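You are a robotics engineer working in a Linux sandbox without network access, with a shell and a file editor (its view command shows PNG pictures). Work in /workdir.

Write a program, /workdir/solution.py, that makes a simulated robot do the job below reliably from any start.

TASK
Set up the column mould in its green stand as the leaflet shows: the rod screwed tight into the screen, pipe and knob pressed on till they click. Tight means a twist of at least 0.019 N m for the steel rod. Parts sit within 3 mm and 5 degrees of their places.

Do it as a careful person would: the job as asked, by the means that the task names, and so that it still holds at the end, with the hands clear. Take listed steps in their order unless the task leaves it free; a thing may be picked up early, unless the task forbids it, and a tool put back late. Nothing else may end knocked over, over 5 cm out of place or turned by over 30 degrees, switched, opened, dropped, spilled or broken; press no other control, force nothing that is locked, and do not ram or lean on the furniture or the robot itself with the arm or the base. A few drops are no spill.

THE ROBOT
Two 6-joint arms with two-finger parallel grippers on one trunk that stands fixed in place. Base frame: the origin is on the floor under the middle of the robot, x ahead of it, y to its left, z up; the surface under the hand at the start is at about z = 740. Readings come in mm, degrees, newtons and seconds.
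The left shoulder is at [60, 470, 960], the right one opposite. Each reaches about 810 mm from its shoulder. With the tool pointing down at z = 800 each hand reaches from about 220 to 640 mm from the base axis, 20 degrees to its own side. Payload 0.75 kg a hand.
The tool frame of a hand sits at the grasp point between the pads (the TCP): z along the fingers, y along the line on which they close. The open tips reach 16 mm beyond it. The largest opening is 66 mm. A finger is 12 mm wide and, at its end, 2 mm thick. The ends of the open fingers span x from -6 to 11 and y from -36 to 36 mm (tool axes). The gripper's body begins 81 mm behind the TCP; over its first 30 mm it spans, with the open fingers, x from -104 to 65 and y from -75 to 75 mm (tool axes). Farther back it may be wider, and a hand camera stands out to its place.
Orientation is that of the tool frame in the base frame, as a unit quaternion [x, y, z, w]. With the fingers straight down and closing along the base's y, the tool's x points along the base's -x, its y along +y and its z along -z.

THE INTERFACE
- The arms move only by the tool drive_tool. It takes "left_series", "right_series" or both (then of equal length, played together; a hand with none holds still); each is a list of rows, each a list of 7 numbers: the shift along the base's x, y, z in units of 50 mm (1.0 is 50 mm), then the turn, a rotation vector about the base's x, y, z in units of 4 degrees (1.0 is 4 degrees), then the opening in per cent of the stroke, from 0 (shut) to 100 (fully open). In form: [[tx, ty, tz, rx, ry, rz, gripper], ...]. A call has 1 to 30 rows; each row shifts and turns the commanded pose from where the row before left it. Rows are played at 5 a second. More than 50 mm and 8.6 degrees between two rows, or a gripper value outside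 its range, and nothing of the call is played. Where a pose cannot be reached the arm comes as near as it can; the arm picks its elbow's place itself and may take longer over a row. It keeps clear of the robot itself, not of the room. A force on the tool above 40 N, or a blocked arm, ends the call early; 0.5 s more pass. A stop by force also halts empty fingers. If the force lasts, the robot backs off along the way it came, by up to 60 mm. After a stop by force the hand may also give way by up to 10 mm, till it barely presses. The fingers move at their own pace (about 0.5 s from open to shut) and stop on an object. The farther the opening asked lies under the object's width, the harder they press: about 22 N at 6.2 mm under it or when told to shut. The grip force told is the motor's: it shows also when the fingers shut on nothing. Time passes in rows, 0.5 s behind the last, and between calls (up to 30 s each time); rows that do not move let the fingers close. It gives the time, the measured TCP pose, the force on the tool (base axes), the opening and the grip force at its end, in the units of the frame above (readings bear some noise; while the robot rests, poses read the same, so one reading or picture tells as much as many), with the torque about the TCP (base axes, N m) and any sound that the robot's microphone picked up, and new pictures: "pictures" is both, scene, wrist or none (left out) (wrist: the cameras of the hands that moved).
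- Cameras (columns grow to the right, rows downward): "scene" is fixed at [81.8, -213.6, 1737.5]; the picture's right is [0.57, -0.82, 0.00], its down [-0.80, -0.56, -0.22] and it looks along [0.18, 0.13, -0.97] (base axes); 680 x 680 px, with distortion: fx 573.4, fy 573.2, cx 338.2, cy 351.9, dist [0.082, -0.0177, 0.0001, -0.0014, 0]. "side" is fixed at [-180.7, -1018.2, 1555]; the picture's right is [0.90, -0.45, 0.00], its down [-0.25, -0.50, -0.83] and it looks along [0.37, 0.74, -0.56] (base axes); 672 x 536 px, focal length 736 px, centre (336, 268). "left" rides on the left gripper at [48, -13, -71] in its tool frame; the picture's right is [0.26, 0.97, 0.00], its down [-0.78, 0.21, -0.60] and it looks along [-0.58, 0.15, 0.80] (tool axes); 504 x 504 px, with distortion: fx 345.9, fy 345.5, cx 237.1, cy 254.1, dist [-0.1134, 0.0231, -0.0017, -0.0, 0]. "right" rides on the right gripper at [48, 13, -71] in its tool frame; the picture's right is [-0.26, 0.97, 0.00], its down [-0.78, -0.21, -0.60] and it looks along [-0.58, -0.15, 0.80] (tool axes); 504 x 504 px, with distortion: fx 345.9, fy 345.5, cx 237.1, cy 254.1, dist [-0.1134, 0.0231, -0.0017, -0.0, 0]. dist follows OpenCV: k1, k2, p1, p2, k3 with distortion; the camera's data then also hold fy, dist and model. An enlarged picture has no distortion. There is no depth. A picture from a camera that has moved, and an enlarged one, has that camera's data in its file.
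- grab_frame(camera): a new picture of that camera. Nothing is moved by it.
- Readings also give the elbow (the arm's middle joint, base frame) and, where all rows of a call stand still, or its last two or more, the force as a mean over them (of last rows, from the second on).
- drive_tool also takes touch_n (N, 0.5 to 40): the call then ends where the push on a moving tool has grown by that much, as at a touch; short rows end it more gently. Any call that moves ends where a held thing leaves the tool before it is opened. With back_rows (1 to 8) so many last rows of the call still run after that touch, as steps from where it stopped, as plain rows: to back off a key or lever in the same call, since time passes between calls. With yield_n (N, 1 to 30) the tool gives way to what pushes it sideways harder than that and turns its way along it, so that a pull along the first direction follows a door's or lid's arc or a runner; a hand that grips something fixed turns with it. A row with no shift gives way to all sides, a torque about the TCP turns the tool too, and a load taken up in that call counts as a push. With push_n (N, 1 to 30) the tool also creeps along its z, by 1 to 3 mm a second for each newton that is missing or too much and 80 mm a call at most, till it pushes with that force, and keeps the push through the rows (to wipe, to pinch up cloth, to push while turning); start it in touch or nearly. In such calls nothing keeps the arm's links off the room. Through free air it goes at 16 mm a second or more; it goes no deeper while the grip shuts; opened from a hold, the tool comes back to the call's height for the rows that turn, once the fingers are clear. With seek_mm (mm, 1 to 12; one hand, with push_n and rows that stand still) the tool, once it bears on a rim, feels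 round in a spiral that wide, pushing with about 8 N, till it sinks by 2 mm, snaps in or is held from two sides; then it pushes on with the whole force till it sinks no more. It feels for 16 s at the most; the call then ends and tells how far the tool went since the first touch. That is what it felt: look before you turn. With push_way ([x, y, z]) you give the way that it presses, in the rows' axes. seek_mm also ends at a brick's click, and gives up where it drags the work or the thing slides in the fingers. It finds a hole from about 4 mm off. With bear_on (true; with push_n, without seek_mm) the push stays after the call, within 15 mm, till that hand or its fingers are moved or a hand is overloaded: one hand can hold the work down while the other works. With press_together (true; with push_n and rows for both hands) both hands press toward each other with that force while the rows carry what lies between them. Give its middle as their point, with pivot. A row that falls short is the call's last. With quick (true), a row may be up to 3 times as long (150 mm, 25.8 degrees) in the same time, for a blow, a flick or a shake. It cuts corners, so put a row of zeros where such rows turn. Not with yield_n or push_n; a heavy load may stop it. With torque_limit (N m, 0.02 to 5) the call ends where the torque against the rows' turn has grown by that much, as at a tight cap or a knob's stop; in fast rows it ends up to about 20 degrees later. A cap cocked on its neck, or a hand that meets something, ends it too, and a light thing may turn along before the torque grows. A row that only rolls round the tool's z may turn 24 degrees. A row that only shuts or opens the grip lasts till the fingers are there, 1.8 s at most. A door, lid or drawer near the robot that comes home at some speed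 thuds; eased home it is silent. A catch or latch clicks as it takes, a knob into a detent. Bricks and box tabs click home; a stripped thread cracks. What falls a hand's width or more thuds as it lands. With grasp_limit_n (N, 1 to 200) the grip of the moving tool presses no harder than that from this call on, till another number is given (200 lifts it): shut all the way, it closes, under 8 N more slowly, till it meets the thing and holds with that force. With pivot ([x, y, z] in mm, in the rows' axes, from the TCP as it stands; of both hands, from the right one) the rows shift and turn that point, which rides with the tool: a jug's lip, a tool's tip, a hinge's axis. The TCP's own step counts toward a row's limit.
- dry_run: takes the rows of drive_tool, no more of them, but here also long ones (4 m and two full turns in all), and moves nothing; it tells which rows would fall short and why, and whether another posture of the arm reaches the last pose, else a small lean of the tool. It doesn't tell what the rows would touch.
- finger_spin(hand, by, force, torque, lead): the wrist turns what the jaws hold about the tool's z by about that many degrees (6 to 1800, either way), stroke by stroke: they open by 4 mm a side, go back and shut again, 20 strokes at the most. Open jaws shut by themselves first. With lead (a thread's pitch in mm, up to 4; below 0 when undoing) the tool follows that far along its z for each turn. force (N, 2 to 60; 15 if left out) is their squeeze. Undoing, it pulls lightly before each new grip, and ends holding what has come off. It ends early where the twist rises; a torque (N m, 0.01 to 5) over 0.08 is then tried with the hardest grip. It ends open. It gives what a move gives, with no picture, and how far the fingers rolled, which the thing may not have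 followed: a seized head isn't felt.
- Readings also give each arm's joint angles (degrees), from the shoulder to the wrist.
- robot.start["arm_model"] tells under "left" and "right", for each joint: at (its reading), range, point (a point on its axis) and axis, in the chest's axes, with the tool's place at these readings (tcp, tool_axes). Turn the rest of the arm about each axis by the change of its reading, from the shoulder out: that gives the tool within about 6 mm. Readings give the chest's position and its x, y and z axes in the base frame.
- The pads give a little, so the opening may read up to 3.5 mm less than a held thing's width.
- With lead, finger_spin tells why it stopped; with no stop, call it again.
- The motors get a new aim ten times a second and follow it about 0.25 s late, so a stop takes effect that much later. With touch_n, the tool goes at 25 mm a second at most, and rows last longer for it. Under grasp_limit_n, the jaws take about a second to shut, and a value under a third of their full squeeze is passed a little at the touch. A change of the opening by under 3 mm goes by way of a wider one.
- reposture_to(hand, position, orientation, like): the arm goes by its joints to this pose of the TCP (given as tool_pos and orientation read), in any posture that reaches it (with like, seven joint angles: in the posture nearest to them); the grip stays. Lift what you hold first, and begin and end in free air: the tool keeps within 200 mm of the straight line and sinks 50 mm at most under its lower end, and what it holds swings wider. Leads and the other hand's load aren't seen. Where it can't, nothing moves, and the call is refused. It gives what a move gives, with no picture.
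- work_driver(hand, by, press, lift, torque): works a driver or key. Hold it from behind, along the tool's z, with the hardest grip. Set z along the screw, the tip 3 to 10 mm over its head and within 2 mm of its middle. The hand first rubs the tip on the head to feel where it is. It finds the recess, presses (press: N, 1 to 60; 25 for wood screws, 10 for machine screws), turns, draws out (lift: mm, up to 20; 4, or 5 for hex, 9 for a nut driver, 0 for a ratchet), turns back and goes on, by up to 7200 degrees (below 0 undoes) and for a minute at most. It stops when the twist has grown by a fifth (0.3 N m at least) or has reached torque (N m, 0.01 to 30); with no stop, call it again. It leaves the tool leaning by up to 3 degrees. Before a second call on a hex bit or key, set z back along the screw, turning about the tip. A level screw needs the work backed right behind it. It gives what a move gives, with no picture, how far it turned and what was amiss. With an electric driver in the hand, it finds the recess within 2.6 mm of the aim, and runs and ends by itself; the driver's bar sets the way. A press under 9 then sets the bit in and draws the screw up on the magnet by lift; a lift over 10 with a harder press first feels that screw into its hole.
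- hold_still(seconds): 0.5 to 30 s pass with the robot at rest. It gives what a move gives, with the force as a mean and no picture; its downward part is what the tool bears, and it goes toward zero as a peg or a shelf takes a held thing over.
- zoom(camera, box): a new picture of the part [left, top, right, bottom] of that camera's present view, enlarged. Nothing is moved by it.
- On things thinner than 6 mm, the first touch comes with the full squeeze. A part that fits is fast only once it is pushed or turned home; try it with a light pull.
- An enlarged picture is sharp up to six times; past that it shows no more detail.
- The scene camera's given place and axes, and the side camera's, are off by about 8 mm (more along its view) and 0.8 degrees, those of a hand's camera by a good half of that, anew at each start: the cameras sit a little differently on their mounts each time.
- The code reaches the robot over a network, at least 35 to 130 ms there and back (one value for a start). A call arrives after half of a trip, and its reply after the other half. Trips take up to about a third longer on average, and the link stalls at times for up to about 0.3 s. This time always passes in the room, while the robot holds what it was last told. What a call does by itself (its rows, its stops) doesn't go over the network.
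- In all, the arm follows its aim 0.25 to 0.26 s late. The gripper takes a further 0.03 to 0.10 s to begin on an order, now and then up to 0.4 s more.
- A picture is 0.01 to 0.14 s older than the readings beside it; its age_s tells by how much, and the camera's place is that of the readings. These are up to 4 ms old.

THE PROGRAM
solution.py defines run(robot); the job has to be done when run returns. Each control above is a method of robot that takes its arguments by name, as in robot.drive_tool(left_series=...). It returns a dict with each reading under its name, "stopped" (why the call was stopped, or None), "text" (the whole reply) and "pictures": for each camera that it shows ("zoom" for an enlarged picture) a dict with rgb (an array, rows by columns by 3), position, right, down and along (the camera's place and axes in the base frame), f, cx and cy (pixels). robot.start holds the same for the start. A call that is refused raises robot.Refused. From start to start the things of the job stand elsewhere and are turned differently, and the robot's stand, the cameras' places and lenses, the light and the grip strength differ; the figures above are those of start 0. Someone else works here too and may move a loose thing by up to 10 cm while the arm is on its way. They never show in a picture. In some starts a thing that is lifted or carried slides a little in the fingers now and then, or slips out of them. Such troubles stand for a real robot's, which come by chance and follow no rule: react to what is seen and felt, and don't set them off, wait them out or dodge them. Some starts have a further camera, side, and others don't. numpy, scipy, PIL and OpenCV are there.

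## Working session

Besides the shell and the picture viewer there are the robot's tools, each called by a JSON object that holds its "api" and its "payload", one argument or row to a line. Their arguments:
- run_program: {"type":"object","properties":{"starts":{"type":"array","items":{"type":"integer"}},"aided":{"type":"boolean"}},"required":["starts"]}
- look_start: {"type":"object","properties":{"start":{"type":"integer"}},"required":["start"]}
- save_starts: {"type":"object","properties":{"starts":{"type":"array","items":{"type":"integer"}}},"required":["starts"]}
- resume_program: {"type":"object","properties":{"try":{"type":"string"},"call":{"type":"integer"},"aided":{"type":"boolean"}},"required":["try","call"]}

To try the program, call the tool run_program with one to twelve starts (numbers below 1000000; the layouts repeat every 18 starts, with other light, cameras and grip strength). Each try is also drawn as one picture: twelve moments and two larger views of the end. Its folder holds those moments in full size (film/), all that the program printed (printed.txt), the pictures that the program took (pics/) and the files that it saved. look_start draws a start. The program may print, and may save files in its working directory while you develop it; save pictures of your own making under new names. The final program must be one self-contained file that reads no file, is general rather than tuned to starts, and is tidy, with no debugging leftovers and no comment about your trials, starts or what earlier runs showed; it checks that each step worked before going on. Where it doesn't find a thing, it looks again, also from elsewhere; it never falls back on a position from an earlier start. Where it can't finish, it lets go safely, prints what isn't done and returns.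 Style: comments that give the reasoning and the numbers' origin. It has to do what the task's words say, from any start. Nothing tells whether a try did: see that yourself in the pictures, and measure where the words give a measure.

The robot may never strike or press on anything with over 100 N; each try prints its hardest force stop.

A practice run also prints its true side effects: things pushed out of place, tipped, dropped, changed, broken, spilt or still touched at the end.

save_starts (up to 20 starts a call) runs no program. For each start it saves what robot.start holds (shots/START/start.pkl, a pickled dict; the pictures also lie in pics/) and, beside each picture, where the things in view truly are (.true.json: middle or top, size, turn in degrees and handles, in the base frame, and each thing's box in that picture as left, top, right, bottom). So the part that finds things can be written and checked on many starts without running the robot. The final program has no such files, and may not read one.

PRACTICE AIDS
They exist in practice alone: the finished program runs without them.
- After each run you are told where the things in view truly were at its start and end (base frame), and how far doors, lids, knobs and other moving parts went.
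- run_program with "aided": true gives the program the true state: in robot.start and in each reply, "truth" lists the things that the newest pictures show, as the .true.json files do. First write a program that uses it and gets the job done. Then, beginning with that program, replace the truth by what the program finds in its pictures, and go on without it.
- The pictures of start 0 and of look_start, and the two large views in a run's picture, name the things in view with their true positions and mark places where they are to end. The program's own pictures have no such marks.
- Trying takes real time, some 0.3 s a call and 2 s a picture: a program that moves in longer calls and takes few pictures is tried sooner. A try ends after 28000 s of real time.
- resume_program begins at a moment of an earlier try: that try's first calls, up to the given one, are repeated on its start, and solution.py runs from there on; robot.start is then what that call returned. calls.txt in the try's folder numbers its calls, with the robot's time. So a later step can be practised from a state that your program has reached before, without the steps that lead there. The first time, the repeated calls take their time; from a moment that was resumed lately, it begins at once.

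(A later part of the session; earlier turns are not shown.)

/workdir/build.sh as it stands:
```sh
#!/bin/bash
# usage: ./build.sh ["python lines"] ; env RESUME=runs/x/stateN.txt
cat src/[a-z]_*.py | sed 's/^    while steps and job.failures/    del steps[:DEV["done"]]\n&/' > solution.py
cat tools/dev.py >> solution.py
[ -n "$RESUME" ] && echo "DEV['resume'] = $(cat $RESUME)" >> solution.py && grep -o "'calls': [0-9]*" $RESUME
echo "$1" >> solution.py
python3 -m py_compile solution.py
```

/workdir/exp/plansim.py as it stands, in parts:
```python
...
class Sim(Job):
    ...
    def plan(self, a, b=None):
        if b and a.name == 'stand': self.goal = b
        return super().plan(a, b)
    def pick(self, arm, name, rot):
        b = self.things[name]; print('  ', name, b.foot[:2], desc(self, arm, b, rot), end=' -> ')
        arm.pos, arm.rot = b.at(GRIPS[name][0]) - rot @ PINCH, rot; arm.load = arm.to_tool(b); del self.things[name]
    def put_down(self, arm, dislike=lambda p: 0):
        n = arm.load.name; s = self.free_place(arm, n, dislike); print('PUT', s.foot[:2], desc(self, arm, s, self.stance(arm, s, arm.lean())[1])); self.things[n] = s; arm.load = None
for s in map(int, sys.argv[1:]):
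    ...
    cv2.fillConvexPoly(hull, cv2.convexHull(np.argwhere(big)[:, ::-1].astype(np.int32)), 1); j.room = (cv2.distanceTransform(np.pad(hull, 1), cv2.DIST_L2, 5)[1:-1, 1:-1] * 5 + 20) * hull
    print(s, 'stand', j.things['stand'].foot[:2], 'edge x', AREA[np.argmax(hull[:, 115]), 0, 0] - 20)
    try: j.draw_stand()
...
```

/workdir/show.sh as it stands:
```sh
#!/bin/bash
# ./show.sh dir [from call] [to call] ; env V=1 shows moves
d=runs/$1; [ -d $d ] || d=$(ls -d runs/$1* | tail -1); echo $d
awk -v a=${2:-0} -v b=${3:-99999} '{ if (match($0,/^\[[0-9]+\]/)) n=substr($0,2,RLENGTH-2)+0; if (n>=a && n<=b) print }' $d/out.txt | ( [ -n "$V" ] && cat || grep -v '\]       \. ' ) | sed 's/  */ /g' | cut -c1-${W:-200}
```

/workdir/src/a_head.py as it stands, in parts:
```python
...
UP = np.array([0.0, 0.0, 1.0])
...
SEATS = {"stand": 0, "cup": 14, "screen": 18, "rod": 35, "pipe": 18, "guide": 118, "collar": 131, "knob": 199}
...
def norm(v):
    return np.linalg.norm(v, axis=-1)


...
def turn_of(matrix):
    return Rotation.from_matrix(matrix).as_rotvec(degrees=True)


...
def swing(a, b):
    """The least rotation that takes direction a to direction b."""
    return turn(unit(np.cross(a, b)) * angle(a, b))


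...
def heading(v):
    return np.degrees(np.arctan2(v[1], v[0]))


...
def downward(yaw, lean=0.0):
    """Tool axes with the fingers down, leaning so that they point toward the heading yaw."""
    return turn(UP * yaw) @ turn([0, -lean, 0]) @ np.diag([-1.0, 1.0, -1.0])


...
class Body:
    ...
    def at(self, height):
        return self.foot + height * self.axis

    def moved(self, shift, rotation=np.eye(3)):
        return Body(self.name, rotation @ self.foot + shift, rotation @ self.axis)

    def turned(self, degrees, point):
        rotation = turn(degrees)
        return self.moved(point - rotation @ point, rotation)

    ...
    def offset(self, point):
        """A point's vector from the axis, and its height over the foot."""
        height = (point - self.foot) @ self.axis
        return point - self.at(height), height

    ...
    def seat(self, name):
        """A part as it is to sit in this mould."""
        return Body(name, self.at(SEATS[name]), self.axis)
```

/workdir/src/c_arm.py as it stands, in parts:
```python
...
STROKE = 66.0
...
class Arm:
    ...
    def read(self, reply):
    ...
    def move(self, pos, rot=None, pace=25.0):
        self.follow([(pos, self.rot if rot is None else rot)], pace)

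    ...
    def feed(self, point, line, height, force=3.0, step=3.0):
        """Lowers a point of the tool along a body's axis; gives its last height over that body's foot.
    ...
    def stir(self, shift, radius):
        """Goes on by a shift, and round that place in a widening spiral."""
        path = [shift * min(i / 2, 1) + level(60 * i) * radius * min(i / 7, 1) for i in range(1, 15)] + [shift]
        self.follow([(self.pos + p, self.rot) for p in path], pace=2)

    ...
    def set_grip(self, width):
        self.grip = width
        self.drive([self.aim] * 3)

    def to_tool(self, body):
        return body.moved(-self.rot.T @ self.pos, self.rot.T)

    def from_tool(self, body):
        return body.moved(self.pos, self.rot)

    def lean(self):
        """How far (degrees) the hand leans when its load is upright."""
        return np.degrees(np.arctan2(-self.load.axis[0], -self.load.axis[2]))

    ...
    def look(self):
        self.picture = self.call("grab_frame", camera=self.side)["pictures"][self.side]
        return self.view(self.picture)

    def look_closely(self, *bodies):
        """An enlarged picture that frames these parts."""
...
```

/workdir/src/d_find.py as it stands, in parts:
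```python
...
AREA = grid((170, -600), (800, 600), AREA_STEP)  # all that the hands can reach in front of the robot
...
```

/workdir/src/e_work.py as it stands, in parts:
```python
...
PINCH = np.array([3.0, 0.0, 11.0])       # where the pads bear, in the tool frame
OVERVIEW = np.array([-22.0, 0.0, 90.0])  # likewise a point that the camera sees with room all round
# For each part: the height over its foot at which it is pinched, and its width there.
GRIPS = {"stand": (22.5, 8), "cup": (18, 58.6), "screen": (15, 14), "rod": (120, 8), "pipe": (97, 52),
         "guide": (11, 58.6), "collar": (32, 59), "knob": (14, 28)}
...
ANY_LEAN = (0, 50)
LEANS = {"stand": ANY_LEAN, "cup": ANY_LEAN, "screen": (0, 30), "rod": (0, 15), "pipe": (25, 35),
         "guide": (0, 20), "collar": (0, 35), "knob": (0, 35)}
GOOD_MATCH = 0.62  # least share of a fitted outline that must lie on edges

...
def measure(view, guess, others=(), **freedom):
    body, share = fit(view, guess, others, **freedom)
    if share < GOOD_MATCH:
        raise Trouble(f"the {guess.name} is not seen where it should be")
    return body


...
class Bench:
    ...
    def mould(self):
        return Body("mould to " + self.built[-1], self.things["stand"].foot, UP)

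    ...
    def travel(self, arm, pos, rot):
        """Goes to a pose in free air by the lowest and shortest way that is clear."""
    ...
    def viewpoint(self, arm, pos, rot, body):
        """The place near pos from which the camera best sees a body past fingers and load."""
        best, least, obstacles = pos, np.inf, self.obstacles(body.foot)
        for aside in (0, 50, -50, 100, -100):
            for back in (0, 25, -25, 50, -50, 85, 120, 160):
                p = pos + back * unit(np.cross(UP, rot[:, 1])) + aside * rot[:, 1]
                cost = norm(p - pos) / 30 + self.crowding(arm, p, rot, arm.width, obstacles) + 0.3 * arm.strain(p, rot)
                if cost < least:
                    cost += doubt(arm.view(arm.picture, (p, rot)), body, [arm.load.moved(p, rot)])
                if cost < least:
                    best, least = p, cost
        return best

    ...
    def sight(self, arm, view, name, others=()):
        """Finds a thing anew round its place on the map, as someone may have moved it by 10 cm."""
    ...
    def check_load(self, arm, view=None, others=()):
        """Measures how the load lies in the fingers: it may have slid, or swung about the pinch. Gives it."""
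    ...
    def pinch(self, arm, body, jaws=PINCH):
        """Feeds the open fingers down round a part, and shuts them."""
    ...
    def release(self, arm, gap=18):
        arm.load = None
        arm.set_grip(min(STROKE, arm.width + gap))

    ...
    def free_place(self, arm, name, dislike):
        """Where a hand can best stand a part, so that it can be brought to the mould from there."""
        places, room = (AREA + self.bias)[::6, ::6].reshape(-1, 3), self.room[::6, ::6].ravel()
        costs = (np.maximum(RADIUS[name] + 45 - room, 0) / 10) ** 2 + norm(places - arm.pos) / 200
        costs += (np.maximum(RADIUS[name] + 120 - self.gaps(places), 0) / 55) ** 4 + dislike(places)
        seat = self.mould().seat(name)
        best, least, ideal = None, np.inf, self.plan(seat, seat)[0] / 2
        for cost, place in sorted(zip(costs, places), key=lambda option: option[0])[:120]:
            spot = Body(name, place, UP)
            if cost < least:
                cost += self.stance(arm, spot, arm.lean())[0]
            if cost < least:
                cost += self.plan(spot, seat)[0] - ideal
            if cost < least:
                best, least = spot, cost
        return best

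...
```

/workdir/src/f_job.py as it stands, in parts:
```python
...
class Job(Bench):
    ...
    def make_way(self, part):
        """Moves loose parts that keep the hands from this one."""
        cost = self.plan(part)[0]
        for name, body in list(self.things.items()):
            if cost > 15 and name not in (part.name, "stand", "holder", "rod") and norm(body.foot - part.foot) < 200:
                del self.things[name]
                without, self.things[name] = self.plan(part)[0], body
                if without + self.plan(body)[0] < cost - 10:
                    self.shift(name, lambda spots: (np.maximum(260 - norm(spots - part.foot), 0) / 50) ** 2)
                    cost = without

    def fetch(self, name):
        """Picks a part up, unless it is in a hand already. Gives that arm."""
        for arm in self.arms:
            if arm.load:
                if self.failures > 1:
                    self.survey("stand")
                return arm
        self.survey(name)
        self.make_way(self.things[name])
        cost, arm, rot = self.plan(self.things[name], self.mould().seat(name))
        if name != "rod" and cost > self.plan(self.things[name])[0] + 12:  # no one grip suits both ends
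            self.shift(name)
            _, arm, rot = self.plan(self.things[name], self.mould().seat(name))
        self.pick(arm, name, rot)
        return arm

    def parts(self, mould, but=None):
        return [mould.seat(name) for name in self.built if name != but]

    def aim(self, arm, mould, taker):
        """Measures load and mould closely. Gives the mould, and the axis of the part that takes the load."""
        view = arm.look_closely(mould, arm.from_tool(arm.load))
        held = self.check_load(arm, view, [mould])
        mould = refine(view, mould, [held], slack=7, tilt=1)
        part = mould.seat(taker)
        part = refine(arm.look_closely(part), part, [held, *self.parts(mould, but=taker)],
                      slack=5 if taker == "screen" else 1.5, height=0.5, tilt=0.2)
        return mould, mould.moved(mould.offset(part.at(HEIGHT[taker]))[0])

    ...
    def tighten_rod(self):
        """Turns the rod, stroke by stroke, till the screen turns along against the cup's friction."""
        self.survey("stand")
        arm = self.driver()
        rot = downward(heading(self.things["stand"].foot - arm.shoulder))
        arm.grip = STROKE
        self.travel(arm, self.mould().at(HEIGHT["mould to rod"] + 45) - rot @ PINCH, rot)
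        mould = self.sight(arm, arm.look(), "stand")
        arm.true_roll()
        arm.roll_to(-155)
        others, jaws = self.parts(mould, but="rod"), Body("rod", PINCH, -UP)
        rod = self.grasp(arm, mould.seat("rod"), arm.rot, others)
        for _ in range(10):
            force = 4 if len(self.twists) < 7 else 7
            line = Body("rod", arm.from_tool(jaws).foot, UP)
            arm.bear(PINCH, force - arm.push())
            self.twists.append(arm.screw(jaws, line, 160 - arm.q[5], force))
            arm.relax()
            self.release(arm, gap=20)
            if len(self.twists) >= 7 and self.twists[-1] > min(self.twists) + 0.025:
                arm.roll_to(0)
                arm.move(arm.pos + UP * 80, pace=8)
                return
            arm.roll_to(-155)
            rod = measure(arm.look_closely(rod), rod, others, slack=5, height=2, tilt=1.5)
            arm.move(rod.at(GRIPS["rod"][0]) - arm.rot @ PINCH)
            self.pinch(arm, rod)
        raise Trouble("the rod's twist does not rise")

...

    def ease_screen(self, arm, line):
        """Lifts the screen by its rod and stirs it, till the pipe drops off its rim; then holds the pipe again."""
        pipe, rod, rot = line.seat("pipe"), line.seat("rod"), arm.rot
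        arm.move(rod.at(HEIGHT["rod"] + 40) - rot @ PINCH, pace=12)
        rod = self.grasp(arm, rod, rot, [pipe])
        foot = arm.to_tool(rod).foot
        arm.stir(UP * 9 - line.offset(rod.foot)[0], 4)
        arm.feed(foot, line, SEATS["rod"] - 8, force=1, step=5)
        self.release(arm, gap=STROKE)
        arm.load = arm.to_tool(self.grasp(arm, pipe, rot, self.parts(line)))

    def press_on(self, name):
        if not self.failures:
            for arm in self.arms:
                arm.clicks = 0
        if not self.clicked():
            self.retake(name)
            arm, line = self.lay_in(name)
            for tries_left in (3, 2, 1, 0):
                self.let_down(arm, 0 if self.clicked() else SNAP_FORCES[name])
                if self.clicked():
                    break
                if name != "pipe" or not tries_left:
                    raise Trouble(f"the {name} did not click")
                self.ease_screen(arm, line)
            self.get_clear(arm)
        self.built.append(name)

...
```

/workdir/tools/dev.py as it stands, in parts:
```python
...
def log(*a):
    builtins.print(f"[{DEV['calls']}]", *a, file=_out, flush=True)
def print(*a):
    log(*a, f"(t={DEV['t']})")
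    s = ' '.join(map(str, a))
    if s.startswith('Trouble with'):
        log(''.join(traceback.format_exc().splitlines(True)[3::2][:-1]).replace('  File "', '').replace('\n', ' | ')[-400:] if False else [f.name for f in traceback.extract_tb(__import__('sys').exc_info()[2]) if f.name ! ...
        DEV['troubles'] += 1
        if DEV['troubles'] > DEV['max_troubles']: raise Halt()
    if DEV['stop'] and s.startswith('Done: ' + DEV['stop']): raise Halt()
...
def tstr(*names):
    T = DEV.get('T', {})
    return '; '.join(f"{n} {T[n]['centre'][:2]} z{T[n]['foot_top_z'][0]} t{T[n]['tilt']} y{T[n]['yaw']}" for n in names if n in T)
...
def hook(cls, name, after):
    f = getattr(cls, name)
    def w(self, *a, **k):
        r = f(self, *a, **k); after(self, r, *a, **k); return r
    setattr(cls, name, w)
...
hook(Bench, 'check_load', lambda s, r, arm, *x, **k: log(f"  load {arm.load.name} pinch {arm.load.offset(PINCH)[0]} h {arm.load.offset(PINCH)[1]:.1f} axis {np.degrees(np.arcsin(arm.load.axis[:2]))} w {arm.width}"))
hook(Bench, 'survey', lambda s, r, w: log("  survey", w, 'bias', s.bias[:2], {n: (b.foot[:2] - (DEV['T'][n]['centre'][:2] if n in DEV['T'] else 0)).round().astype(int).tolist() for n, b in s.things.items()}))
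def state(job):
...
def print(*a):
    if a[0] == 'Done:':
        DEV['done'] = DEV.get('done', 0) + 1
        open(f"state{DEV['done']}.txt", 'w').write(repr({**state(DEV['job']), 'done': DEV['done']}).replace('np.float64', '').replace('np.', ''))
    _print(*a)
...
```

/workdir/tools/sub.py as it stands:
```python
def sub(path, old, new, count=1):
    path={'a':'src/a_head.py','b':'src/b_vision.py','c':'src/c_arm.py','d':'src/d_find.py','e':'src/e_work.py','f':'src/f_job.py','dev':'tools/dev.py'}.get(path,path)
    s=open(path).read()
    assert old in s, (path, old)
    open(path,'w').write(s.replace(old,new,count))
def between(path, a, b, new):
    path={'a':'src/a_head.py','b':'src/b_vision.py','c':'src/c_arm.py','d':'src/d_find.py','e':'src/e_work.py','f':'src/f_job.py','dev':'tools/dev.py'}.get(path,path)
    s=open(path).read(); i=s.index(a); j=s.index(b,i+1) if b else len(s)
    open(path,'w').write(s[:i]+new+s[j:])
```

```bash
cd /workdir && python3 - <<'EOF'
exec(open('tools/sub.py').read())
sub('e', "cost += self.plan(spot, seat)[0] - ideal", "cost += min(self.plan(spot, seat)[0] - ideal, DETOUR)")
sub('e', '''GOOD_MATCH = 0.62''', '''DETOUR = 12        # the cost, like those of strain and crowding, of first standing a part elsewhere
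GOOD_MATCH = 0.62''')
sub('f', "self.plan(self.things[name])[0] + 12:", "self.plan(self.things[name])[0] + DETOUR:")
sub('f', "if cost > 15 and name", "if cost > DETOUR and name")
sub('f', "if without + self.plan(body)[0] < cost - 10:", "if without + self.plan(body)[0] + DETOUR < cost:")
sub('e', '"pipe": (97, 52)', '"pipe": (95, 52)')
sub('e', '''"pipe": (25, 35),
         "guide": (0, 20), "collar": (0, 35), "knob": (0, 35)}''', '''"pipe": (30, 45),
         "guide": (0, 25), "collar": (0, 45), "knob": (0, 45)}''')
sub('e', '''OVERVIEW = np.array([-22.0, 0.0, 90.0])  # likewise a point that the camera sees with room all round
''', '''OVERVIEW = np.array([-22.0, 0.0, 90.0])  # likewise a point that the camera sees with room all round
FAR_VIEW = np.array([-87.0, 0.0, 240.0])  # and one that is far enough to leave the other hand room
''')
sub('e', "(0, 25, -25, 50, -50, 85, 120, 160)", "(0, 25, -25, 50, -50, 85, 120, 160, 210)")
sub('e', '''    def pick(self, arm, name, rot):
''', '''    def regrip(self, arm, body, others):
        """Pinches a part that stands between the open fingers or just under them. Gives it as seen."""
        body = measure(arm.look_closely(body), body, others, slack=6, height=3, tilt=1.5)
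        arm.move(body.at(GRIPS[body.name][0] + 1) - arm.rot @ PINCH, pace=8)
        self.pinch(arm, body)
        return body

    def pick(self, arm, name, rot):
''')
sub('f', '''            rod = measure(arm.look_closely(rod), rod, others, slack=5, height=2, tilt=1.5)
            arm.move(rod.at(GRIPS["rod"][0]) - arm.rot @ PINCH)
            self.pinch(arm, rod)
''', '''            rod = self.regrip(arm, rod, others)
''')
between('f', "    def ease_screen(", "    def press_on(", '''    def ease_screen(self, arm, line):
        """Lifts the screen by its rod and stirs it, till the pipe drops off its rim; then holds the pipe again."""
        arm.set_grip(STROKE)
        arm.move(line.seat("rod").at(GRIPS["rod"][0] + 10) - arm.rot @ PINCH, pace=8)
        rod = self.regrip(arm, line.seat("rod"), [line.seat("pipe")])
        foot = arm.to_tool(rod).foot
        arm.stir(UP * 9 - line.offset(rod.foot)[0], 4)
        arm.feed(foot, line, SEATS["rod"] - 8, force=1, step=5)
        self.release(arm, gap=STROKE)
        arm.load = arm.to_tool(self.regrip(arm, line.seat("pipe"), self.parts(line)))

''')
sub('f', '''    def aim(self, arm, mould, taker):
        """Measures load and mould closely. Gives the mould, and the axis of the part that takes the load."""
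''', '''    def watch(self, arm, mould):
        """Where the mould is for a hand whose load hides it, as the other hand sees both from the side."""
        other = self.arms[arm is self.arms[0]]
        rot = downward(heading(mould.foot - other.shoulder) + (0, 20, -20)[self.failures % 3], 30)
        pos = mould.at(40) - rot @ FAR_VIEW
        if norm(other.pos - pos) > 40:
            self.travel(other, pos, rot)
        held = self.check_load(arm)
        seen = self.sight(other, other.look(), "stand", [held])
        load = held.moved(seen.foot - mould.foot)
        view = other.look_closely(seen.seat("stand"), load)
        load = measure(view, load, [seen], slack=15)
        seen = measure(view, seen, [load], slack=2, tilt=1)
        return seen.turned(turn_of(swing(load.axis, held.axis)), load.foot).moved(held.foot - load.foot)

    def aim(self, arm, mould, taker):
        """Measures load and mould closely. Gives the mould, and the axis of the part that takes the load."""
        if arm.load.name == "pipe":
            return (self.watch(arm, mould),) * 2
''')
sub('dev', "hook(Bench, 'survey',", "hook(Job, 'watch', lambda s, r, arm, m: log(f\"  watch off {r.offset(arm.from_tool(arm.load).foot)} moved {r.foot - m.foot} | {tstr('pipe', 'cup', 'screen')}\"))\nhook(Bench, 'survey',")
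EOF
python3 exp/plansim.py 4 5 6 | grep -E "stand|goal|PUT|Error|line|s[3-9]|s[0-9][0-9]|/[3-9]|/[0-9][0-9]|c[2-9]|c[0-9][0-9]"; RESUME=runs/039_start16/state6.txt ./build.sh "DEV['max_troubles']=2"
```

```text
4 stand [535.  41.] edge x 250.0
   guide [450. -97.] r r540 L20 y-30 s0/0 c0 -> PUT [290. 240.] r r746 L20 y0 s173/161 c0
   goal [355. -70.] [615, 497]
5 stand [457.  19.] edge x 150.0
   cup [316. -73.] r r472 L0 y0 s0/0 c0 -> PUT [470. 180.] r r768 L0 y-105 s263/254 c0
   goal [290. -60.] [578, 470]
6 stand [594. -55.] edge x 305.0
   cup [ 405. -169.] r r458 L0 y0 s0/0 c0 -> PUT [ 530. -480.] r r470 L0 y0 s0/0 c0
   goal [385. -85.] [643, 503]
'calls': 366
```

```bash
cd /workdir && sed 's/s = self.free_place(arm, n, dislike);/s = self.free_place(arm, n, dislike); P=AREA[::6,::6]; print(); print(dislike(P)[::2,::2].astype(int)); print(self.stance(arm, s, arm.lean())[0], self.plan(s, self.mould().seat(n))[0]);/' exp/plansim.py > tmp/ps.py; python3 tmp/ps.py 5 | head -16; grep -n "def free_place" -A20 src/e_work.py
```

```text
5 stand [457.  19.] edge x 150.0
   cup [316. -73.] r r472 L0 y0 s0/0 c0 -> 
[[  0   0   0   0   0   0   0   2  13  23  13   2   0   0   0   0   0   0   0   0]
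 [  0   0   0   0   0   0   0  13  71 133  71  13   0   0   0   0   0   0   0   0]
 [  0   0   0   0   0   0   1  23 133 447 152  34   3   0   0   0   0   0   0   0]
 [  0   0   0   0   0   0   0  13  81 278 263  75  11   0   0   0   0   0   0   0]
 [  0   0   0   0   0   0   0   3  38 163 425 142  31   2   0   0   0   0   0   0]
 [  0   0   0   0   0   0   0   0  15  87 293 195  43   3   0   0   0   0   0   0]
 [  0   0   0   0   0   0   0   0   4  35  91  73  19   1   0   0   0   0   0   0]
 [  0   0   0   0   0   0   0   0   0   5  13  10   2   0   0   0   0   0   0   0]
 [  0   0   0   0   0   0   0   0   0   0   0   0   0   0   0   0   0   0   0   0]
 [  0   0   0   0   0   0   0   0   0   0   0   0   0   0   0   0   0   0   0   0]
 [  0   0   0   0   0   0   0   0   0   0   0   0   0   0   0   0   0   0   0   0]]
390.88052860615903 1.4260917458032938
PUT [470. 180.] r r768 L0 y-105 s263/254 c0
   goal [290. -60.] [578, 470]
279:    def free_place(self, arm, name, dislike):
280-        """Where a hand can best stand a part, so that it can be brought to the mould from there."""
281-        places, room = (AREA + self.bias)[::6, ::6].reshape(-1, 3), self.room[::6, ::6].ravel()
282-        costs = (np.maximum(RADIUS[name] + 45 - room, 0) / 10) ** 2 + norm(places - arm.pos) / 200
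283-        costs += (np.maximum(RADIUS[name] + 120 - self.gaps(places), 0) / 55) ** 4 + dislike(places)
284-        seat = self.mould().seat(name)
285-        best, least, ideal = None, np.inf, self.plan(seat, seat)[0] / 2
286-        for cost, place in sorted(zip(costs, places), key=lambda option: option[0])[:120]:
287-            spot = Body(name, place, UP)
288-            if cost < least:
289-                cost += self.stance(arm, spot, arm.lean())[0]
290-            if cost < least:
291-                cost += min(self.plan(spot, seat)[0] - ideal, DETOUR)
292-            if cost < least:
293-                best, least = spot, cost
294-        return best
295-
296-    def put_down(self, arm, dislike=lambda places: 0):
297-        """Stands the load on a free place, or the rod in its holder."""
298-        name = arm.load.name
299-        if name == "rod":
```

```bash
cd /workdir && python3 - <<'EOF'
exec(open('tools/sub.py').read())
sub('e', "key=lambda option: option[0])[:120]:", "key=lambda option: option[0]):")
sub('e', '''        seat = self.mould().seat(name)
        best, least, ideal''', '''        costs += (np.maximum(norm((places - arm.shoulder)[:, :2]) - 450 - 3 * arm.lean(), 0) / 60) ** 2
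        seat = self.mould().seat(name)
        best, least, ideal''')
sub('exp/plansim.py', "    print(s, 'stand'", "    if s == 2: j.room = np.minimum(j.room, np.maximum(AREA[..., 0] - 315, 0))\n    print(s, 'stand'")
EOF
python3 exp/plansim.py 2 4 5 6 | grep -E "stand|goal|PUT|Error|line|cpu|s[3-9]|s[0-9][0-9]|/[3-9]|/[0-9][0-9]|c[2-9]|c[0-9][0-9]"; RESUME=runs/039_start16/state6.txt ./build.sh "DEV['max_troubles']=2"
```

```text
2 stand [520. -86.] edge x 170.0
   guide [ 388. -149.] r r459 L0 y0 s0/0 c0 -> PUT [ 440. -390.] r r388 L0 y0 s0/0 c0
   goal [400. -90.] [655, 509]
   pipe [558.  43.] l r656 L40 y0 s0/1 c0 -> PUT [590. 300.] l r557 L40 y-45 s0/0 c0
   cup [648.  33.] l r733 L50 y0 s10/2 c0 -> l r655 L50 y-45 s1/1 c0
   cpu 10
4 stand [535.  41.] edge x 250.0
   guide [450. -97.] r r540 L20 y-30 s0/0 c0 -> PUT [290. 120.] r r633 L20 y0 s1/1 c0
   goal [355. -70.] [615, 497]
   cpu 3
5 stand [457.  19.] edge x 150.0
   cup [316. -73.] r r472 L0 y0 s0/0 c0 -> PUT [ 200. -270.] r r244 L0 y0 s0/0 c0
   goal [290. -60.] [578, 470]
   cpu 28
6 stand [594. -55.] edge x 305.0
   cup [ 405. -169.] r r458 L0 y0 s0/0 c0 -> PUT [ 500. -450.] r r441 L0 y0 s0/0 c0
   goal [385. -85.] [643, 503]
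   cpu 4
'calls': 366
```

{"api": "resume_program", "payload": {
  "try": "039_start16",
  "call": 366,
  "aided": true
}}

```text
start 16: the program ran to its end; ended at 847 s after 275 calls; force stops 0; side effects: none; picture: runs/040_start16/film.png
truly, at the start (base frame, mm): iron stand middle [359.0, -23.0, 752.0], turned -81.0 degrees; end cup middle [270.0, 114.0, 753.0], turned 130.0 degrees; flower screen middle [391.0, 122.0, 751.0], turned -98.0 degrees; rod guide middle [395.0, -340.0, 750.0], turned 106.0 degrees; pouring collar middle [352.0, 241.0, 760.0], turned 177.0 degrees; steel rod middle [410.0, -169.0, 843.0], turned -85.0 degrees; mould pipe middle [471.0, 111.0, 795.0], turned -31.0 degrees; pull knob middle [484.0, -38.0, 751.0], turned -9.0 degrees; rod holder middle [410.0, -169.0, 764.0], turned -85.0 degrees; column mould leaflet middle [699.0, -103.0, 873.0], turned -94.0 degrees
truly, at the end (base frame, mm): iron stand middle [290.0, -56.0, 752.0], turned -79.0 degrees; end cup middle [291.0, -56.0, 767.0], turned 159.0 degrees; flower screen middle [291.0, -56.0, 769.0], turned -114.0 degrees; rod guide middle [291.0, -56.0, 868.0], turned 146.0 degrees; pouring collar middle [291.0, -55.0, 891.0], turned -147.0 degrees; steel rod middle [291.0, -56.0, 863.0], turned 127.0 degrees; mould pipe middle [291.0, -56.0, 813.0], turned -45.0 degrees; pull knob middle [291.0, -56.0, 949.0], turned 8.0 degrees; rod holder middle [410.0, -169.0, 764.0], turned -85.0 degrees
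done 10 troubles 0 calls 641 t 847.0 cpu 38
```

```bash
cd /workdir; W=190 ./show.sh 040 | head -150
```

```text
runs/040_start16
[373] survey pipe bias [-7.5 -6.5] {'holder': [-2, 3], 'stand': [1, 3], 'pipe': [-4, 0], 'guide': [-1, 6], 'collar': [-1, -1], 'knob': [-4, 2]}
[373] plan pipe [467.4 111.3]->[467.4 111.3] left cost 0.6 lean 20 yaw 0
[373] plan pipe [467.4 111.3]->[290.9 -52.6] left cost 1.7 lean 30 yaw 0
[373] plan pipe [467.4 111.3]->[467.4 111.3] left cost 0.6 lean 20 yaw 0
[378] fit pipe [573.2 103. 750.1] tilt [0.9 4.3] q 0.37 n 117 moved [ 5.1 -26.1 10.1] | pipe [471.0, 111.0] z740.0 t0 y-31.0
[378] fit pipe [609. 95.5 753.4] tilt [1.5 4.7] q 0.41 n 107 moved [15.6 4.2 13.4] | pipe [471.0, 111.0] z740.0 t0 y-31.0
[378] fit pipe [473.6 114.1 745.1] tilt [-0.4 -0.3] q 0.97 n 159 moved [-3.8 2.8 5.1] | pipe [471.0, 111.0] z740.0 t0 y-31.0
[379] fit pipe [472.4 114.8 743.4] tilt [-0.3 -0.5] q 0.99 n 295 moved [-1.1 0.7 -1.8] | pipe [471.0, 111.0] z740.0 t0 y-31.0
[379] skew left [2.8 0.6 0. ]
[381] fit pipe [472.1 112. 744.6] tilt [0.1 0.1] q 0.99 n 250 moved [ 0.4 -1.4 1.1] | pipe [471.0, 111.0] z740.0 t0 y-31.0
[389] feed pipe to 95: 94.3 n 7 miss [-0.9 -0.9] push -0.8 | pipe [471.0, 111.0] z740.0 t0 y-31.0
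[390] grip left 0 -> 50.5
[392] fit pipe [468.4 114. 766. ] tilt [ 0.2 -0.7] q 1.00 n 224 moved [ 0.3 -0.5 0.1] | pipe [467.0, 111.0] z761.0 t1 y-31.0
[392] load pipe pinch [-0.3 -0. 0.2] h 94.0 axis [-30.1 -0.4] w 50.5
[392] viewpoint [ 6.6 232.5 -0.8] yaw -0 doubt 23.65
[396] fit pipe [295.9 179.7 977.9] tilt [ 0.1 -0.1] q 0.98 n 164 moved [-0.1 0.1 0.1] | pipe [300.0, 184.0] z971.0 t1 y-54.0
[396] load pipe pinch [-0.4 -0. 0.2] h 93.9 axis [-30.2 -0.4] w 50.5
[396] fit mould to rod [285.9 -62.8 751.2] tilt [0.4 0.4] q 0.95 n 83 moved [ -4.9 -10.2 11.2] | stand [290.0, -56.0] z740.0 t0 y-79.0
[397] fit mould to rod [285.8 -62.8 750.3] tilt [0.4 0.6] q 0.91 n 121 moved [-0.2 0.1 -0.9] | stand [290.0, -56.0] z740.0 t0 y-79.0
[397] skew left [3.4 0.3 0. ]
[408] feed pipe to 60: 60.0 n 9 miss [ 0.4 -0.1] push -0.4 | pipe [289.0, -56.0] z802.0 t3 y-55.0
[411] feed pipe to 48: 48.1 n 3 miss [0.5 0.3] push -0.4 | pipe [289.0, -56.0] z790.0 t3 y-56.0
[415] fit pipe [288.4 -59. 795.8] tilt [-0.5 2. ] q 0.89 n 226 moved [ 0. 0. -0.1] | pipe [288.0, -55.0] z788.0 t3 y-56.0
[415] load pipe pinch [-0.3 -0. 0.2] h 93.9 axis [-30.2 -0.5] w 50.5
[416] fit mould to rod [289.9 -53.5 742. ] tilt [-0.3 -0.2] q 0.98 n 102 moved [2. 5.9 2. ] | stand [290.0, -56.0] z740.0 t0 y-79.0
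[417] fit mould to rod [290. -53.5 741.7] tilt [-0.3 -0.3] q 0.97 n 130 moved [ 0.1 -0. -0.2] | stand [290.0, -56.0] z740.0 t0 y-79.0
[417] skew right [ 0.3 0.3 -0. ]
[418] fit pipe [288.1 -55.8 788.9] tilt [-1.2 2.5] q 0.99 n 133 moved [-1.2 -1.7 0.5] | pipe [288.0, -55.0] z787.0 t3 y-56.0
[418] fit mould to rod [288.7 -54.4 740.3] tilt [-0. -0.] q 0.99 n 142 moved [-0.1 -0. -0.1] | stand [290.0, -56.0] z740.0 t0 y-79.0
[418] watch off (array([-0.6, -1.4, -0. ]), np.float64(48.60364627004031)) moved [ 0.4 2.2 -0.6] | pipe [288.0, -55.0] z787.0 t3 y-56.0; cup [290.0, -56.0] z754.0 t0 y158.0; screen [286.0, -
[418] takes pipe False off [-0.6 -1.4] h 48.6<inf tilt 2.8
[421] feed pipe to 48: 47.9 n 1 miss [-0.5 0.3] push -0.1 | pipe [291.0, -57.0] z791.0 t1 y-55.0
[422] fit pipe [288.5 -57.3 795.1] tilt [ 0.8 -0.9] q 0.91 n 227 moved [-0. -0. -0.] | pipe [291.0, -57.0] z791.0 t1 y-55.0
[422] load pipe pinch [-0.3 -0. 0.2] h 94.0 axis [-30.2 -0.4] w 50.5
[423] fit mould to rod [288.1 -55.6 739.5] tilt [0.1 0.2] q 0.99 n 103 moved [-0.7 -1.2 -0.5] | stand [290.0, -56.0] z740.0 t0 y-79.0
[424] fit mould to rod [288.2 -55.5 739.3] tilt [0. 0.1] q 0.98 n 130 moved [ 0.1 0.1 -0.2] | stand [290.0, -56.0] z740.0 t0 y-79.0
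[424] skew right [ 0.5 0.3 -0. ]
[425] fit pipe [289.9 -55.7 790.8] tilt [-0.2 -0.2] q 1.00 n 121 moved [ 1.4 -0.5 3.1] | pipe [291.0, -57.0] z791.0 t0 y-55.0
[425] fit mould to rod [288.3 -55.1 739.6] tilt [ 0. -0.] q 0.96 n 139 moved [ 0. -0. -0.1] | stand [290.0, -56.0] z740.0 t0 y-79.0
[425] watch off (array([ 1.5, -0.6, -0. ]), np.float64(51.15148623560868)) moved [-2.3 1.1 -3.2] | pipe [291.0, -57.0] z791.0 t0 y-55.0; cup [290.0, -56.0] z754.0 t0 y158.0; screen [286.0, -
[425] takes pipe True off [ 1.5 -0.6] h 51.2<inf tilt 0.3
[433] feed pipe to 34: 34.1 n 8 miss [0.5 0.4] push -0.8 | pipe [289.0, -55.0] z774.0 t0 y-55.0
[434] fit pipe [287.1 -56.1 778.1] tilt [ 0.7 -0.5] q 0.91 n 217 moved [-0. 0.1 0. ] | pipe [289.0, -55.0] z774.0 t0 y-55.0
[434] load pipe pinch [-0.4 -0. 0.2] h 93.9 axis [-30.2 -0.4] w 50.5
[434] takes pipe True off [0.4 0.5] h 34.1<36.5 tilt 0.4
[442] feed pipe to -35: -13.2 n 8 miss [ 2.2 -3.6] push 13.4 | pipe [289.0, -57.0] z761.0 t0 y-55.0
[444] grip left 66 -> 66.1
[445] grip left 66 -> 66.1
[447] fit rod [282.9 -60. 779.5] tilt [ 1.4 -1.2] q 0.95 n 184 moved [-3.8 -3.5 0.5] | rod [286.0, -59.0] z775.0 t0 y127.0
[450] grip left 0 -> 6.9
[452] stir | rod [290.0, -55.0] z780.0 t0 y127.0; screen [290.0, -55.0] z763.0 t0 y-114.0; pipe [290.0, -55.0] z759.0 t0 y-45.0; cup [290.0, -55.0] z754.0 t0 y159.0
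[454] feed mould to rod to 27: 35.4 n 2 miss [ 0.4 -1.6] push 2.8 | 
[455] grip left 66 -> 65.8
[456] fit pipe [286.2 -56.6 763.2] tilt [ 1.2 -0.5] q 0.92 n 223 moved [-0.1 -0.3 1.2] | pipe [291.0, -56.0] z759.0 t0 y-45.0
[458] feed pipe to 95: 95.3 n 1 miss [ 0.3 -0.9] push -1.3 | pipe [291.0, -56.0] z759.0 t0 y-45.0
[459] grip left 0 -> 51.1
[460] !! drive_tool stopped=None ['heard: snap']
[460] feed pipe to -35: -0.4 n 1 miss [ 1. -1.6] push 2.1 | pipe [290.0, -57.0] z758.0 t1 y-45.0
[461] grip left 66 -> 66.1
[463] grip left 66 -> 66.1
[464] Done: the pipe pressed home (t=636.9)
[473] survey guide bias [-7.5 -6.5] {'holder': [-1, 2], 'stand': [-2, 4], 'guide': [-1, 6], 'collar': [-1, -1], 'knob': [-4, 2]}
[473] plan guide [ 393.5 -334.5]->[ 393.5 -334.5] right cost 0.0 lean 0 yaw 0
[473] plan guide [ 393.5 -334.5]->[287.5 -52.5] right cost 0.2 lean 10 yaw 0
[473] plan guide [ 393.5 -334.5]->[ 393.5 -334.5] right cost 0.0 lean 0 yaw 0
[477] fit guide [ 395.4 -338.3 739. ] tilt [0.2 0. ] q 0.97 n 199 moved [ 5.9 0.1 -1. ] | guide [395.0, -340.0] z740.0 t0 y106.0
[478] fit guide [ 394.8 -338.5 739.5] tilt [0.6 0.2] q 0.92 n 365 moved [-0.6 -0.2 0.5] | guide [395.0, -340.0] z740.0 t0 y106.0
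[478] skew right [ 0.7 -0.3 0. ]
[480] fit guide [ 396.2 -338.3 739.3] tilt [-0. -0.1] q 0.94 n 348 moved [ 0.4 -0.1 -0.6] | guide [395.0, -340.0] z740.0 t0 y106.0
[487] feed guide to 11: 11.1 n 6 miss [0. 0.4] push -0.8 | guide [395.0, -340.0] z740.0 t0 y106.0
[488] grip right 0 -> 57.8
[490] fit guide [ 394.1 -338.2 760.3] tilt [ 0.7 -0. ] q 0.94 n 328 moved [ 0.2 0.3 -0.3] | guide [393.0, -340.0] z761.0 t1 y106.0
[490] load guide pinch [ 0. -0. -0.] h 11.2 axis [-10.7 0.3] w 57.8
[490] viewpoint [0. 0. 0.] yaw 0 doubt 1.30
[495] fit guide [287.3 -51.5 976. ] tilt [0.1 0.5] q 0.96 n 278 moved [ 0. 0. -0.1] | guide [286.0, -52.0] z974.0 t1 y147.0
[495] load guide pinch [ 0. -0. -0.] h 11.3 axis [-10.7 0.3] w 57.8
[495] fit mould to pipe [294.2 -54.6 741.9] tilt [-0.5 -0.2] q 1.00 n 118 moved [ 6.7 -2.1 1.9] | stand [290.0, -56.0] z740.0 t0 y-79.0
[496] fit mould to pipe [294.1 -54.5 741.7] tilt [-0.5 -0.2] q 0.98 n 144 moved [-0.1 0.1 -0.2] | stand [290.0, -56.0] z740.0 t0 y-79.0
[496] skew right [ 0.5 0.2 -0. ]
[499] feed guide to 220: 220.2 n 1 miss [ 0.6 -1. ] push -7.3 | guide [291.0, -57.0] z960.0 t0 y147.0
[503] feed guide to 208: 208.0 n 4 miss [-0.2 0.3] push -2.9 | guide [291.0, -56.0] z948.0 t1 y147.0
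[504] fit guide [291.7 -55. 949.8] tilt [-0.6 -0.9] q 0.95 n 267 moved [0. 0. 0.] | guide [291.0, -56.0] z948.0 t1 y147.0
[504] load guide pinch [ 0.1 -0. -0. ] h 11.2 axis [-10.6 0.3] w 57.8
[504] fit mould to pipe [291.8 -54.9 741.8] tilt [-0. -0.] q 0.99 n 126 moved [-0.1 0.4 0.1] | stand [290.0, -56.0] z740.0 t0 y-79.0
[505] fit rod [292.2 -55.6 776.8] tilt [-0. 0.] q 0.99 n 94 moved [ 0.4 -0.7 0.1] | rod [290.0, -57.0] z775.0 t0 y127.0
[505] takes guide True off [-0.5 0.6] h 208.0<inf tilt 1.0
[510] feed guide to 194: 193.8 n 5 miss [ 0.4 -0.6] push -0.6 | guide [292.0, -57.0] z933.0 t2 y147.0
[511] fit guide [292.6 -56.2 935.6] tilt [-0.9 -1.4] q 0.94 n 317 moved [-0. -0. 0.] | guide [292.0, -57.0] z933.0 t1 y147.0
[511] load guide pinch [ 0. -0. -0.] h 11.2 axis [-10.7 0.3] w 57.8
[511] takes guide True off [ 0.4 -0.6] h 193.8<196.5 tilt 1.6
[517] feed guide to 148: 147.6 n 6 miss [-0.2 0.2] push -0.0 | guide [291.0, -57.0] z887.0 t1 y147.0
[520] feed guide to 136: 135.9 n 3 miss [-0.3 0.6] push 0.6 | guide [292.0, -57.0] z876.0 t1 y147.0
[521] fit guide [292. -54.8 877.6] tilt [-0.8 -1.5] q 0.92 n 227 moved [ 0. 0.1 -0.1] | guide [292.0, -57.0] z876.0 t1 y147.0
[521] load guide pinch [ 0.1 -0. -0. ] h 11.3 axis [-10.6 0.3] w 57.8
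[521] fit mould to pipe [290.6 -53.9 741.2] tilt [ 0.1 -0.2] q 0.79 n 129 moved [-1.7 1.6 -0.6] | stand [290.0, -56.0] z740.0 t0 y-79.0
[522] fit pipe [290.7 -53.7 759.4] tilt [ 0. -0.1] q 0.96 n 108 moved [0.1 0.2 0.2] | pipe [291.0, -56.0] z758.0 t0 y-45.0
[522] takes guide True off [ 1.1 -0.8] h 136.4<inf tilt 1.6
[529] feed guide to 122: 120.4 n 7 miss [-0.5 -0.2] push 0.4 | guide [290.0, -56.0] z860.0 t1 y146.0
[530] fit guide [290.2 -54.3 861.7] tilt [-0.7 -1.4] q 0.94 n 264 moved [-0. -0.1 0. ] | guide [290.0, -56.0] z859.0 t1 y146.0
[530] load guide pinch [ 0. -0. -0.] h 11.2 axis [-10.7 0.3] w 57.8
[530] takes guide True off [-0.6 -0.3] h 120.5<124.5 tilt 1.4
[532] feed guide to -35: -2.3 n 2 miss [1.7 2.7] push 8.2 | guide [291.0, -54.0] z858.0 t1 y146.0
[534] grip right 66 -> 65.8
[536] fit guide [291.1 -54.4 859.4] tilt [ 0. -0.1] q 0.95 n 301 moved [ 0.3 -0.4 0.3] | guide [290.0, -56.0] z858.0 t0 y146.0
[536] takes guide True off [ 0.3 -0.4] h 118.3<121 tilt 0.1
[536] Done: the guide on the pipe (t=717.0)
[541] survey collar bias [-7.5 -6.5] {'holder': [-1, 2], 'stand': [-4, 5], 'collar': [-1, -1], 'knob': [-4, 2]}
[541] plan collar [350.5 239.5]->[350.5 239.5] left cost 0.0 lean 0 yaw 0
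[541] plan collar [350.5 239.5]->[285.9 -51.5] left cost 1.6 lean 25 yaw -60
[541] plan collar [350.5 239.5]->[350.5 239.5] left cost 0.0 lean 0 yaw 0
[545] fit collar [363.7 243.2 740.4] tilt [-1.8 -1.5] q 0.94 n 151 moved [ 1.2 -6.3 0.4] | collar [352.0, 241.0] z740.0 t0 y177.0
[546] fit collar [363.5 243.5 740.2] tilt [-2. -1.5] q 0.89 n 242 moved [-0.2 0.3 -0.1] | collar [352.0, 241.0] z740.0 t0 y177.0
[546] skew left [ 1.9 2.3 -0. ]
[548] fit collar [357.3 242.2 741.8] tilt [ 0.2 -0.3] q 0.89 n 235 moved [-2.4 1.6 0.3] | collar [352.0, 241.0] z740.0 t0 y177.0
[554] feed collar to 32: 31.9 n 5 miss [-0.9 0.4] push -1.4 | collar [352.0, 241.0] z740.0 t0 y177.0
[555] grip left 0 -> 56.8
[557] fit collar [356.8 244.5 764.9] tilt [ 0.1 -0.7] q 0.91 n 190 moved [ 0.2 2.1 -0.4] | collar [351.0, 242.0] z763.0 t0 y178.0
[557] load collar pinch [-1.5 -0.3 0.7] h 32.0 axis [-25.2 0.5] w 56.8
[557] viewpoint [-9.9 22.9 0. ] yaw 0 doubt 1.42
[562] fit collar [274.8 -29.7 972.9] tilt [ 0.2 -0.5] q 0.98 n 168 moved [ 0. 0.1 -0.1] | collar [281.0, -25.0] z968.0 t4 y-146.0
[562] load collar pinch [-1.5 -0.4 0.7] h 32.1 axis [-25.3 0.6] w 56.7
[562] fit mould to guide [269.9 -65.7 743.1] tilt [2.7 1.5] q 0.86 n 143 moved [-16. -14.2 3.1] | stand [290.0, -56.0] z740.0 t0 y-79.0
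[563] fit mould to guide [267.6 -64.5 742.6] tilt [3.5 1.2] q 0.91 n 185 moved [-2.3 1.1 -0.5] | stand [290.0, -56.0] z740.0 t0 y-79.0
[563] skew left [ 3.1 -1.2 0. ]
[569] feed collar to 159: 158.0 n 4 miss [-0.7 0.8] push 0.6 | collar [286.0, -53.0] z895.0 t2 y-147.0
[572] feed collar to 147: 145.4 n 3 miss [-0.6 0.3] push -0.5 | collar [285.0, -54.0] z883.0 t2 y-147.0
[573] fit collar [283.8 -58.4 887.5] tilt [-0.9 1.8] q 0.96 n 157 moved [-0.1 0.2 0.1] | collar [285.0, -54.0] z882.0 t2 y-147.0
[573] load collar pinch [-1.6 -0.4 0.8] h 32.0 axis [-25.4 0.6] w 56.7
[573] fit mould to guide [289.3 -58.7 743.8] tilt [-0.4 0.1] q 0.90 n 137 moved [4.8 0.2 1.8] | stand [290.0, -56.0] z740.0 t0 y-79.0
[574] fit guide [288.5 -58.5 862.1] tilt [-0.3 0. ] q 0.94 n 120 moved [-0. 0. 0.3] | guide [290.0, -56.0] z858.0 t0 y146.0
[574] takes collar False off [-4.6 0.2] h 143.8<inf tilt 1.9
[578] feed collar to 147: 146.0 n 2 miss [ 0.5 -0.1] push -1.1 | collar [291.0, -55.0] z886.0 t0 y-147.0
[579] fit collar [288.8 -58.6 889.8] tilt [-0.3 -0.2] q 0.99 n 156 moved [-0. -0. -0.] | collar [290.0, -55.0] z886.0 t0 y-147.0
[579] load collar pinch [-1.6 -0.4 0.8] h 32.0 axis [-25.4 0.6] w 56.7
[579] fit mould to guide [289.1 -59. 743.5] tilt [-0.3 0.2] q 0.94 n 152 moved [-0.2 -0.4 -0.3] | stand [290.0, -56.0] z740.0 t0 y-79.0
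[580] fit guide [288.9 -58.6 861.8] tilt [-0.3 0.1] q 0.96 n 142 moved [0.4 0.1 0.3] | guide [290.0, -56.0] z858.0 t0 y146.0
[580] takes collar True off [ 0.1 -0.1] h 146.3<inf tilt 0.4
[586] feed collar to 133: 132.1 n 6 miss [0.3 0.3] push -0.6 | collar [291.0, -55.0] z872.0 t0 y-147.0
[587] fit collar [289.1 -58.3 875.5] tilt [-0.5 -0. ] q 0.92 n 137 moved [ 0. 0. -0.] | collar [291.0, -55.0] z872.0 t0 y-147.0
[587] load collar pinch [-1.7 -0.3 0.8] h 32.0 axis [-25.3 0.5] w 56.7
[587] takes collar True off [0.3 0.3] h 132.1<135.5 tilt 0.3
[589] !! drive_tool stopped=None ['heard: pop']
[589] feed collar to -35: -1.4 n 2 miss [ 1.2 -3.1] push 4.3 | collar [291.0, -57.0] z870.0 t1 y-147.0
[590] grip left 66 -> 65.8
[592] fit collar [288.4 -58.8 874.1] tilt [-0.1 -0.1] q 0.87 n 183 moved [-0.4 -0.3 -0.4] | collar [291.0, -55.0] z871.0 t0 y-147.0
[592] takes collar True off [-0.4 -0.3] h 130.6<134 tilt 0.4
[592] Done: the collar in the guide (t=784.0)
[598] survey knob bias [-7.5 -6.5] {'holder': [-1, 2], 'stand': [-2, 4], 'knob': [-3, 0]}
[598] plan knob [480.9 -38.2]->[480.9 -38.2] right cost 1.7 lean 30 yaw 15
```

```bash
cd /workdir && W=170 ./show.sh 040 598 700 | grep -v "plan\|load"| tail -22; V=1 W=170 ./show.sh 040 586 590;  V=1 W=170 ./show.sh 040 628 640
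```

```text
[606] fit knob [483.2 -35.5 739.6] tilt [-0. -0.1] q 0.99 n 152 moved [ 0.3 -0.4 0.1] | knob [484.0, -38.0] z740.0 t0 y-9.0
[611] feed knob to 14: 13.9 n 4 miss [ 0.4 -0.5] push -0.3 | knob [484.0, -38.0] z740.0 t0 y-9.0
[612] grip right 0 -> 26.5
[614] fit knob [484.2 -34.9 756.3] tilt [0.2 0.4] q 1.00 n 118 moved [ 0.8 0.7 -0.4] | knob [485.0, -38.0] z757.0 t0 y-8.0
[614] viewpoint [0. 0. 0.] yaw -0 doubt 0.66
[618] fit knob [287.9 -51.3 974.4] tilt [0.4 0.1] q 0.96 n 76 moved [ 0.2 0.3 -0.3] | knob [287.0, -53.0] z974.0 t1 y8.0
[618] fit mould to collar [293. -53.6 740. ] tilt [-0.1 0.2] q 0.94 n 158 moved [ 5.5 -1.1 -0. ] | stand [290.0, -56.0] z740.0 t0 y-79.0
[619] fit mould to collar [293.1 -53.8 739.5] tilt [0. 0.1] q 0.92 n 214 moved [ 0.1 -0.2 -0.5] | stand [290.0, -56.0] z740.0 t0 y-79.0
[619] skew right [0.7 0.1 0. ]
[623] feed knob to 218: 217.6 n 2 miss [ 0.8 -0.6] push -0.6 | knob [293.0, -56.0] z957.0 t0 y8.0
[624] fit knob [293.9 -54.1 957.1] tilt [0.1 0.1] q 0.89 n 75 moved [-0. 0. -0.] | knob [293.0, -56.0] z956.0 t0 y8.0
[624] fit mould to collar [292.7 -52.6 740.5] tilt [-0.1 -0.1] q 0.93 n 227 moved [-0.4 0.9 1. ] | stand [290.0, -56.0] z740.0 t0 y-79.0
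[625] fit rod [292.5 -54.2 775.5] tilt [-0.1 -0.1] q 0.98 n 153 moved [-0.2 -1.6 0.1] | rod [291.0, -57.0] z775.0 t0 y127.0
[625] takes knob True off [1.5 0.4] h 216.6<inf tilt 0.2
[630] feed knob to 204: 202.8 n 5 miss [-0.7 -0.4] push -0.9 | knob [291.0, -57.0] z943.0 t0 y8.0
[631] fit knob [291.5 -55.2 943.6] tilt [0.1 0.3] q 0.99 n 117 moved [-0.2 -0.3 0.4] | knob [291.0, -57.0] z943.0 t0 y8.0
[631] takes knob True off [-0.9 -0.7] h 203.2<206.5 tilt 0.4
[633] !! drive_tool stopped=None ['heard: snap']
[633] feed knob to -35: -5.0 n 2 miss [0.8 0.9] push 2.7 | knob [291.0, -56.0] z938.0 t0 y8.0
[634] grip right 44 -> 44.1
[636] grip right 53 -> 53.2
[637] Done: the knob pressed on (t=839.9)
runs/040_start16
[586] . n collar miss [0.3 0.3] h 132.1 push -0.6 F [ 1.8 -2. 4.7] w 56.7 | collar [291.0, -55.0] z872.0 t0 y-147.0
[586] feed collar to 133: 132.1 n 6 miss [0.3 0.3] push -0.6 | collar [291.0, -55.0] z872.0 t0 y-147.0
[587] fit collar [289.1 -58.3 875.5] tilt [-0.5 -0. ] q 0.92 n 137 moved [ 0. 0. -0.] | collar [291.0, -55.0] z872.0 t0 y-147.0
[587] load collar pinch [-1.7 -0.3 0.8] h 32.0 axis [-25.3 0.5] w 56.7
[587] takes collar True off [0.3 0.3] h 132.1<135.5 tilt 0.3
[588] . n collar miss [ 0.5 -1.7] h -1.5 push 1.8 F [ 4.9 -8.2 9.5] w 56.7 | collar [291.0, -56.0] z870.0 t0 y-147.0
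[589] !! drive_tool stopped=None ['heard: pop']
[589] . n collar miss [ 1.2 -3.1] h -1.4 push 4.3 F [ 5.7 -12.1 13.5] w 56.9 | collar [291.0, -57.0] z870.0 t1 y-147.0
[589] feed collar to -35: -1.4 n 2 miss [ 1.2 -3.1] push 4.3 | collar [291.0, -57.0] z870.0 t1 y-147.0
[590] grip left 66 -> 65.8
runs/040_start16
[628] . n knob miss [-0.2 0.3] h 208.4 push -0.3 F [1.5 0.8 6.2] w 26.5 | knob [291.0, -56.0] z948.0 t0 y8.0
[629] . n knob miss [-0.2 1.1] h 205.6 push -0.6 F [1.2 1.1 5.9] w 26.5 | knob [291.0, -56.0] z945.0 t0 y8.0
[630] . n knob miss [-0.7 -0.4] h 202.8 push -0.9 F [1.3 2.7 6.2] w 26.5 | knob [291.0, -57.0] z943.0 t0 y8.0
[630] feed knob to 204: 202.8 n 5 miss [-0.7 -0.4] push -0.9 | knob [291.0, -57.0] z943.0 t0 y8.0
[631] fit knob [291.5 -55.2 943.6] tilt [0.1 0.3] q 0.99 n 117 moved [-0.2 -0.3 0.4] | knob [291.0, -57.0] z943.0 t0 y8.0
[631] load knob pinch [ 0.1 0.1 -0.1] h 13.9 axis [-24.7 0. ] w 26.5
[631] takes knob True off [-0.9 -0.7] h 203.2<206.5 tilt 0.4
[632] . n knob miss [0.2 0.3] h -3.6 push 0.0 F [0.8 1.1 6.6] w 26.5 | knob [291.0, -57.0] z939.0 t0 y8.0
[633] !! drive_tool stopped=None ['heard: snap']
[633] . n knob miss [0.8 0.9] h -5.0 push 2.7 F [ 0. 2.3 10.1] w 26.5 | knob [291.0, -56.0] z938.0 t0 y8.0
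[633] feed knob to -35: -5.0 n 2 miss [0.8 0.9] push 2.7 | knob [291.0, -56.0] z938.0 t0 y8.0
[634] grip right 44 -> 44.1
[635] . move right [291.4 -56.2 964.1] err [0. 0.1 0. ] 0.0 F [-1.6 -3.3 -1. ]
[636] grip right 53 -> 53.2
[637] . move right [292.1 -56.3 990.1] err [ 0.5 -0.1 -16.9] 1.7 F [ 0.3 0.3 -8.9]
[637] Done: the knob pressed on (t=839.9)
[638] . move right [ 299.4 -136.1 1029.6] err [ 1.7 2.9 -0.5] 0.4 F [ 8.5 13.2 1.3]
[639] . move right [ 310.8 -305.3 1030.4] err [ 2. -0.8 0.3] 0.5 F [10.3 8. 2. ]
[640] . move right [ 318.2 -469. 1034.3] err [-1.7 1. -5.7] 1.4 F [-9. 1.2 -6.5]
```

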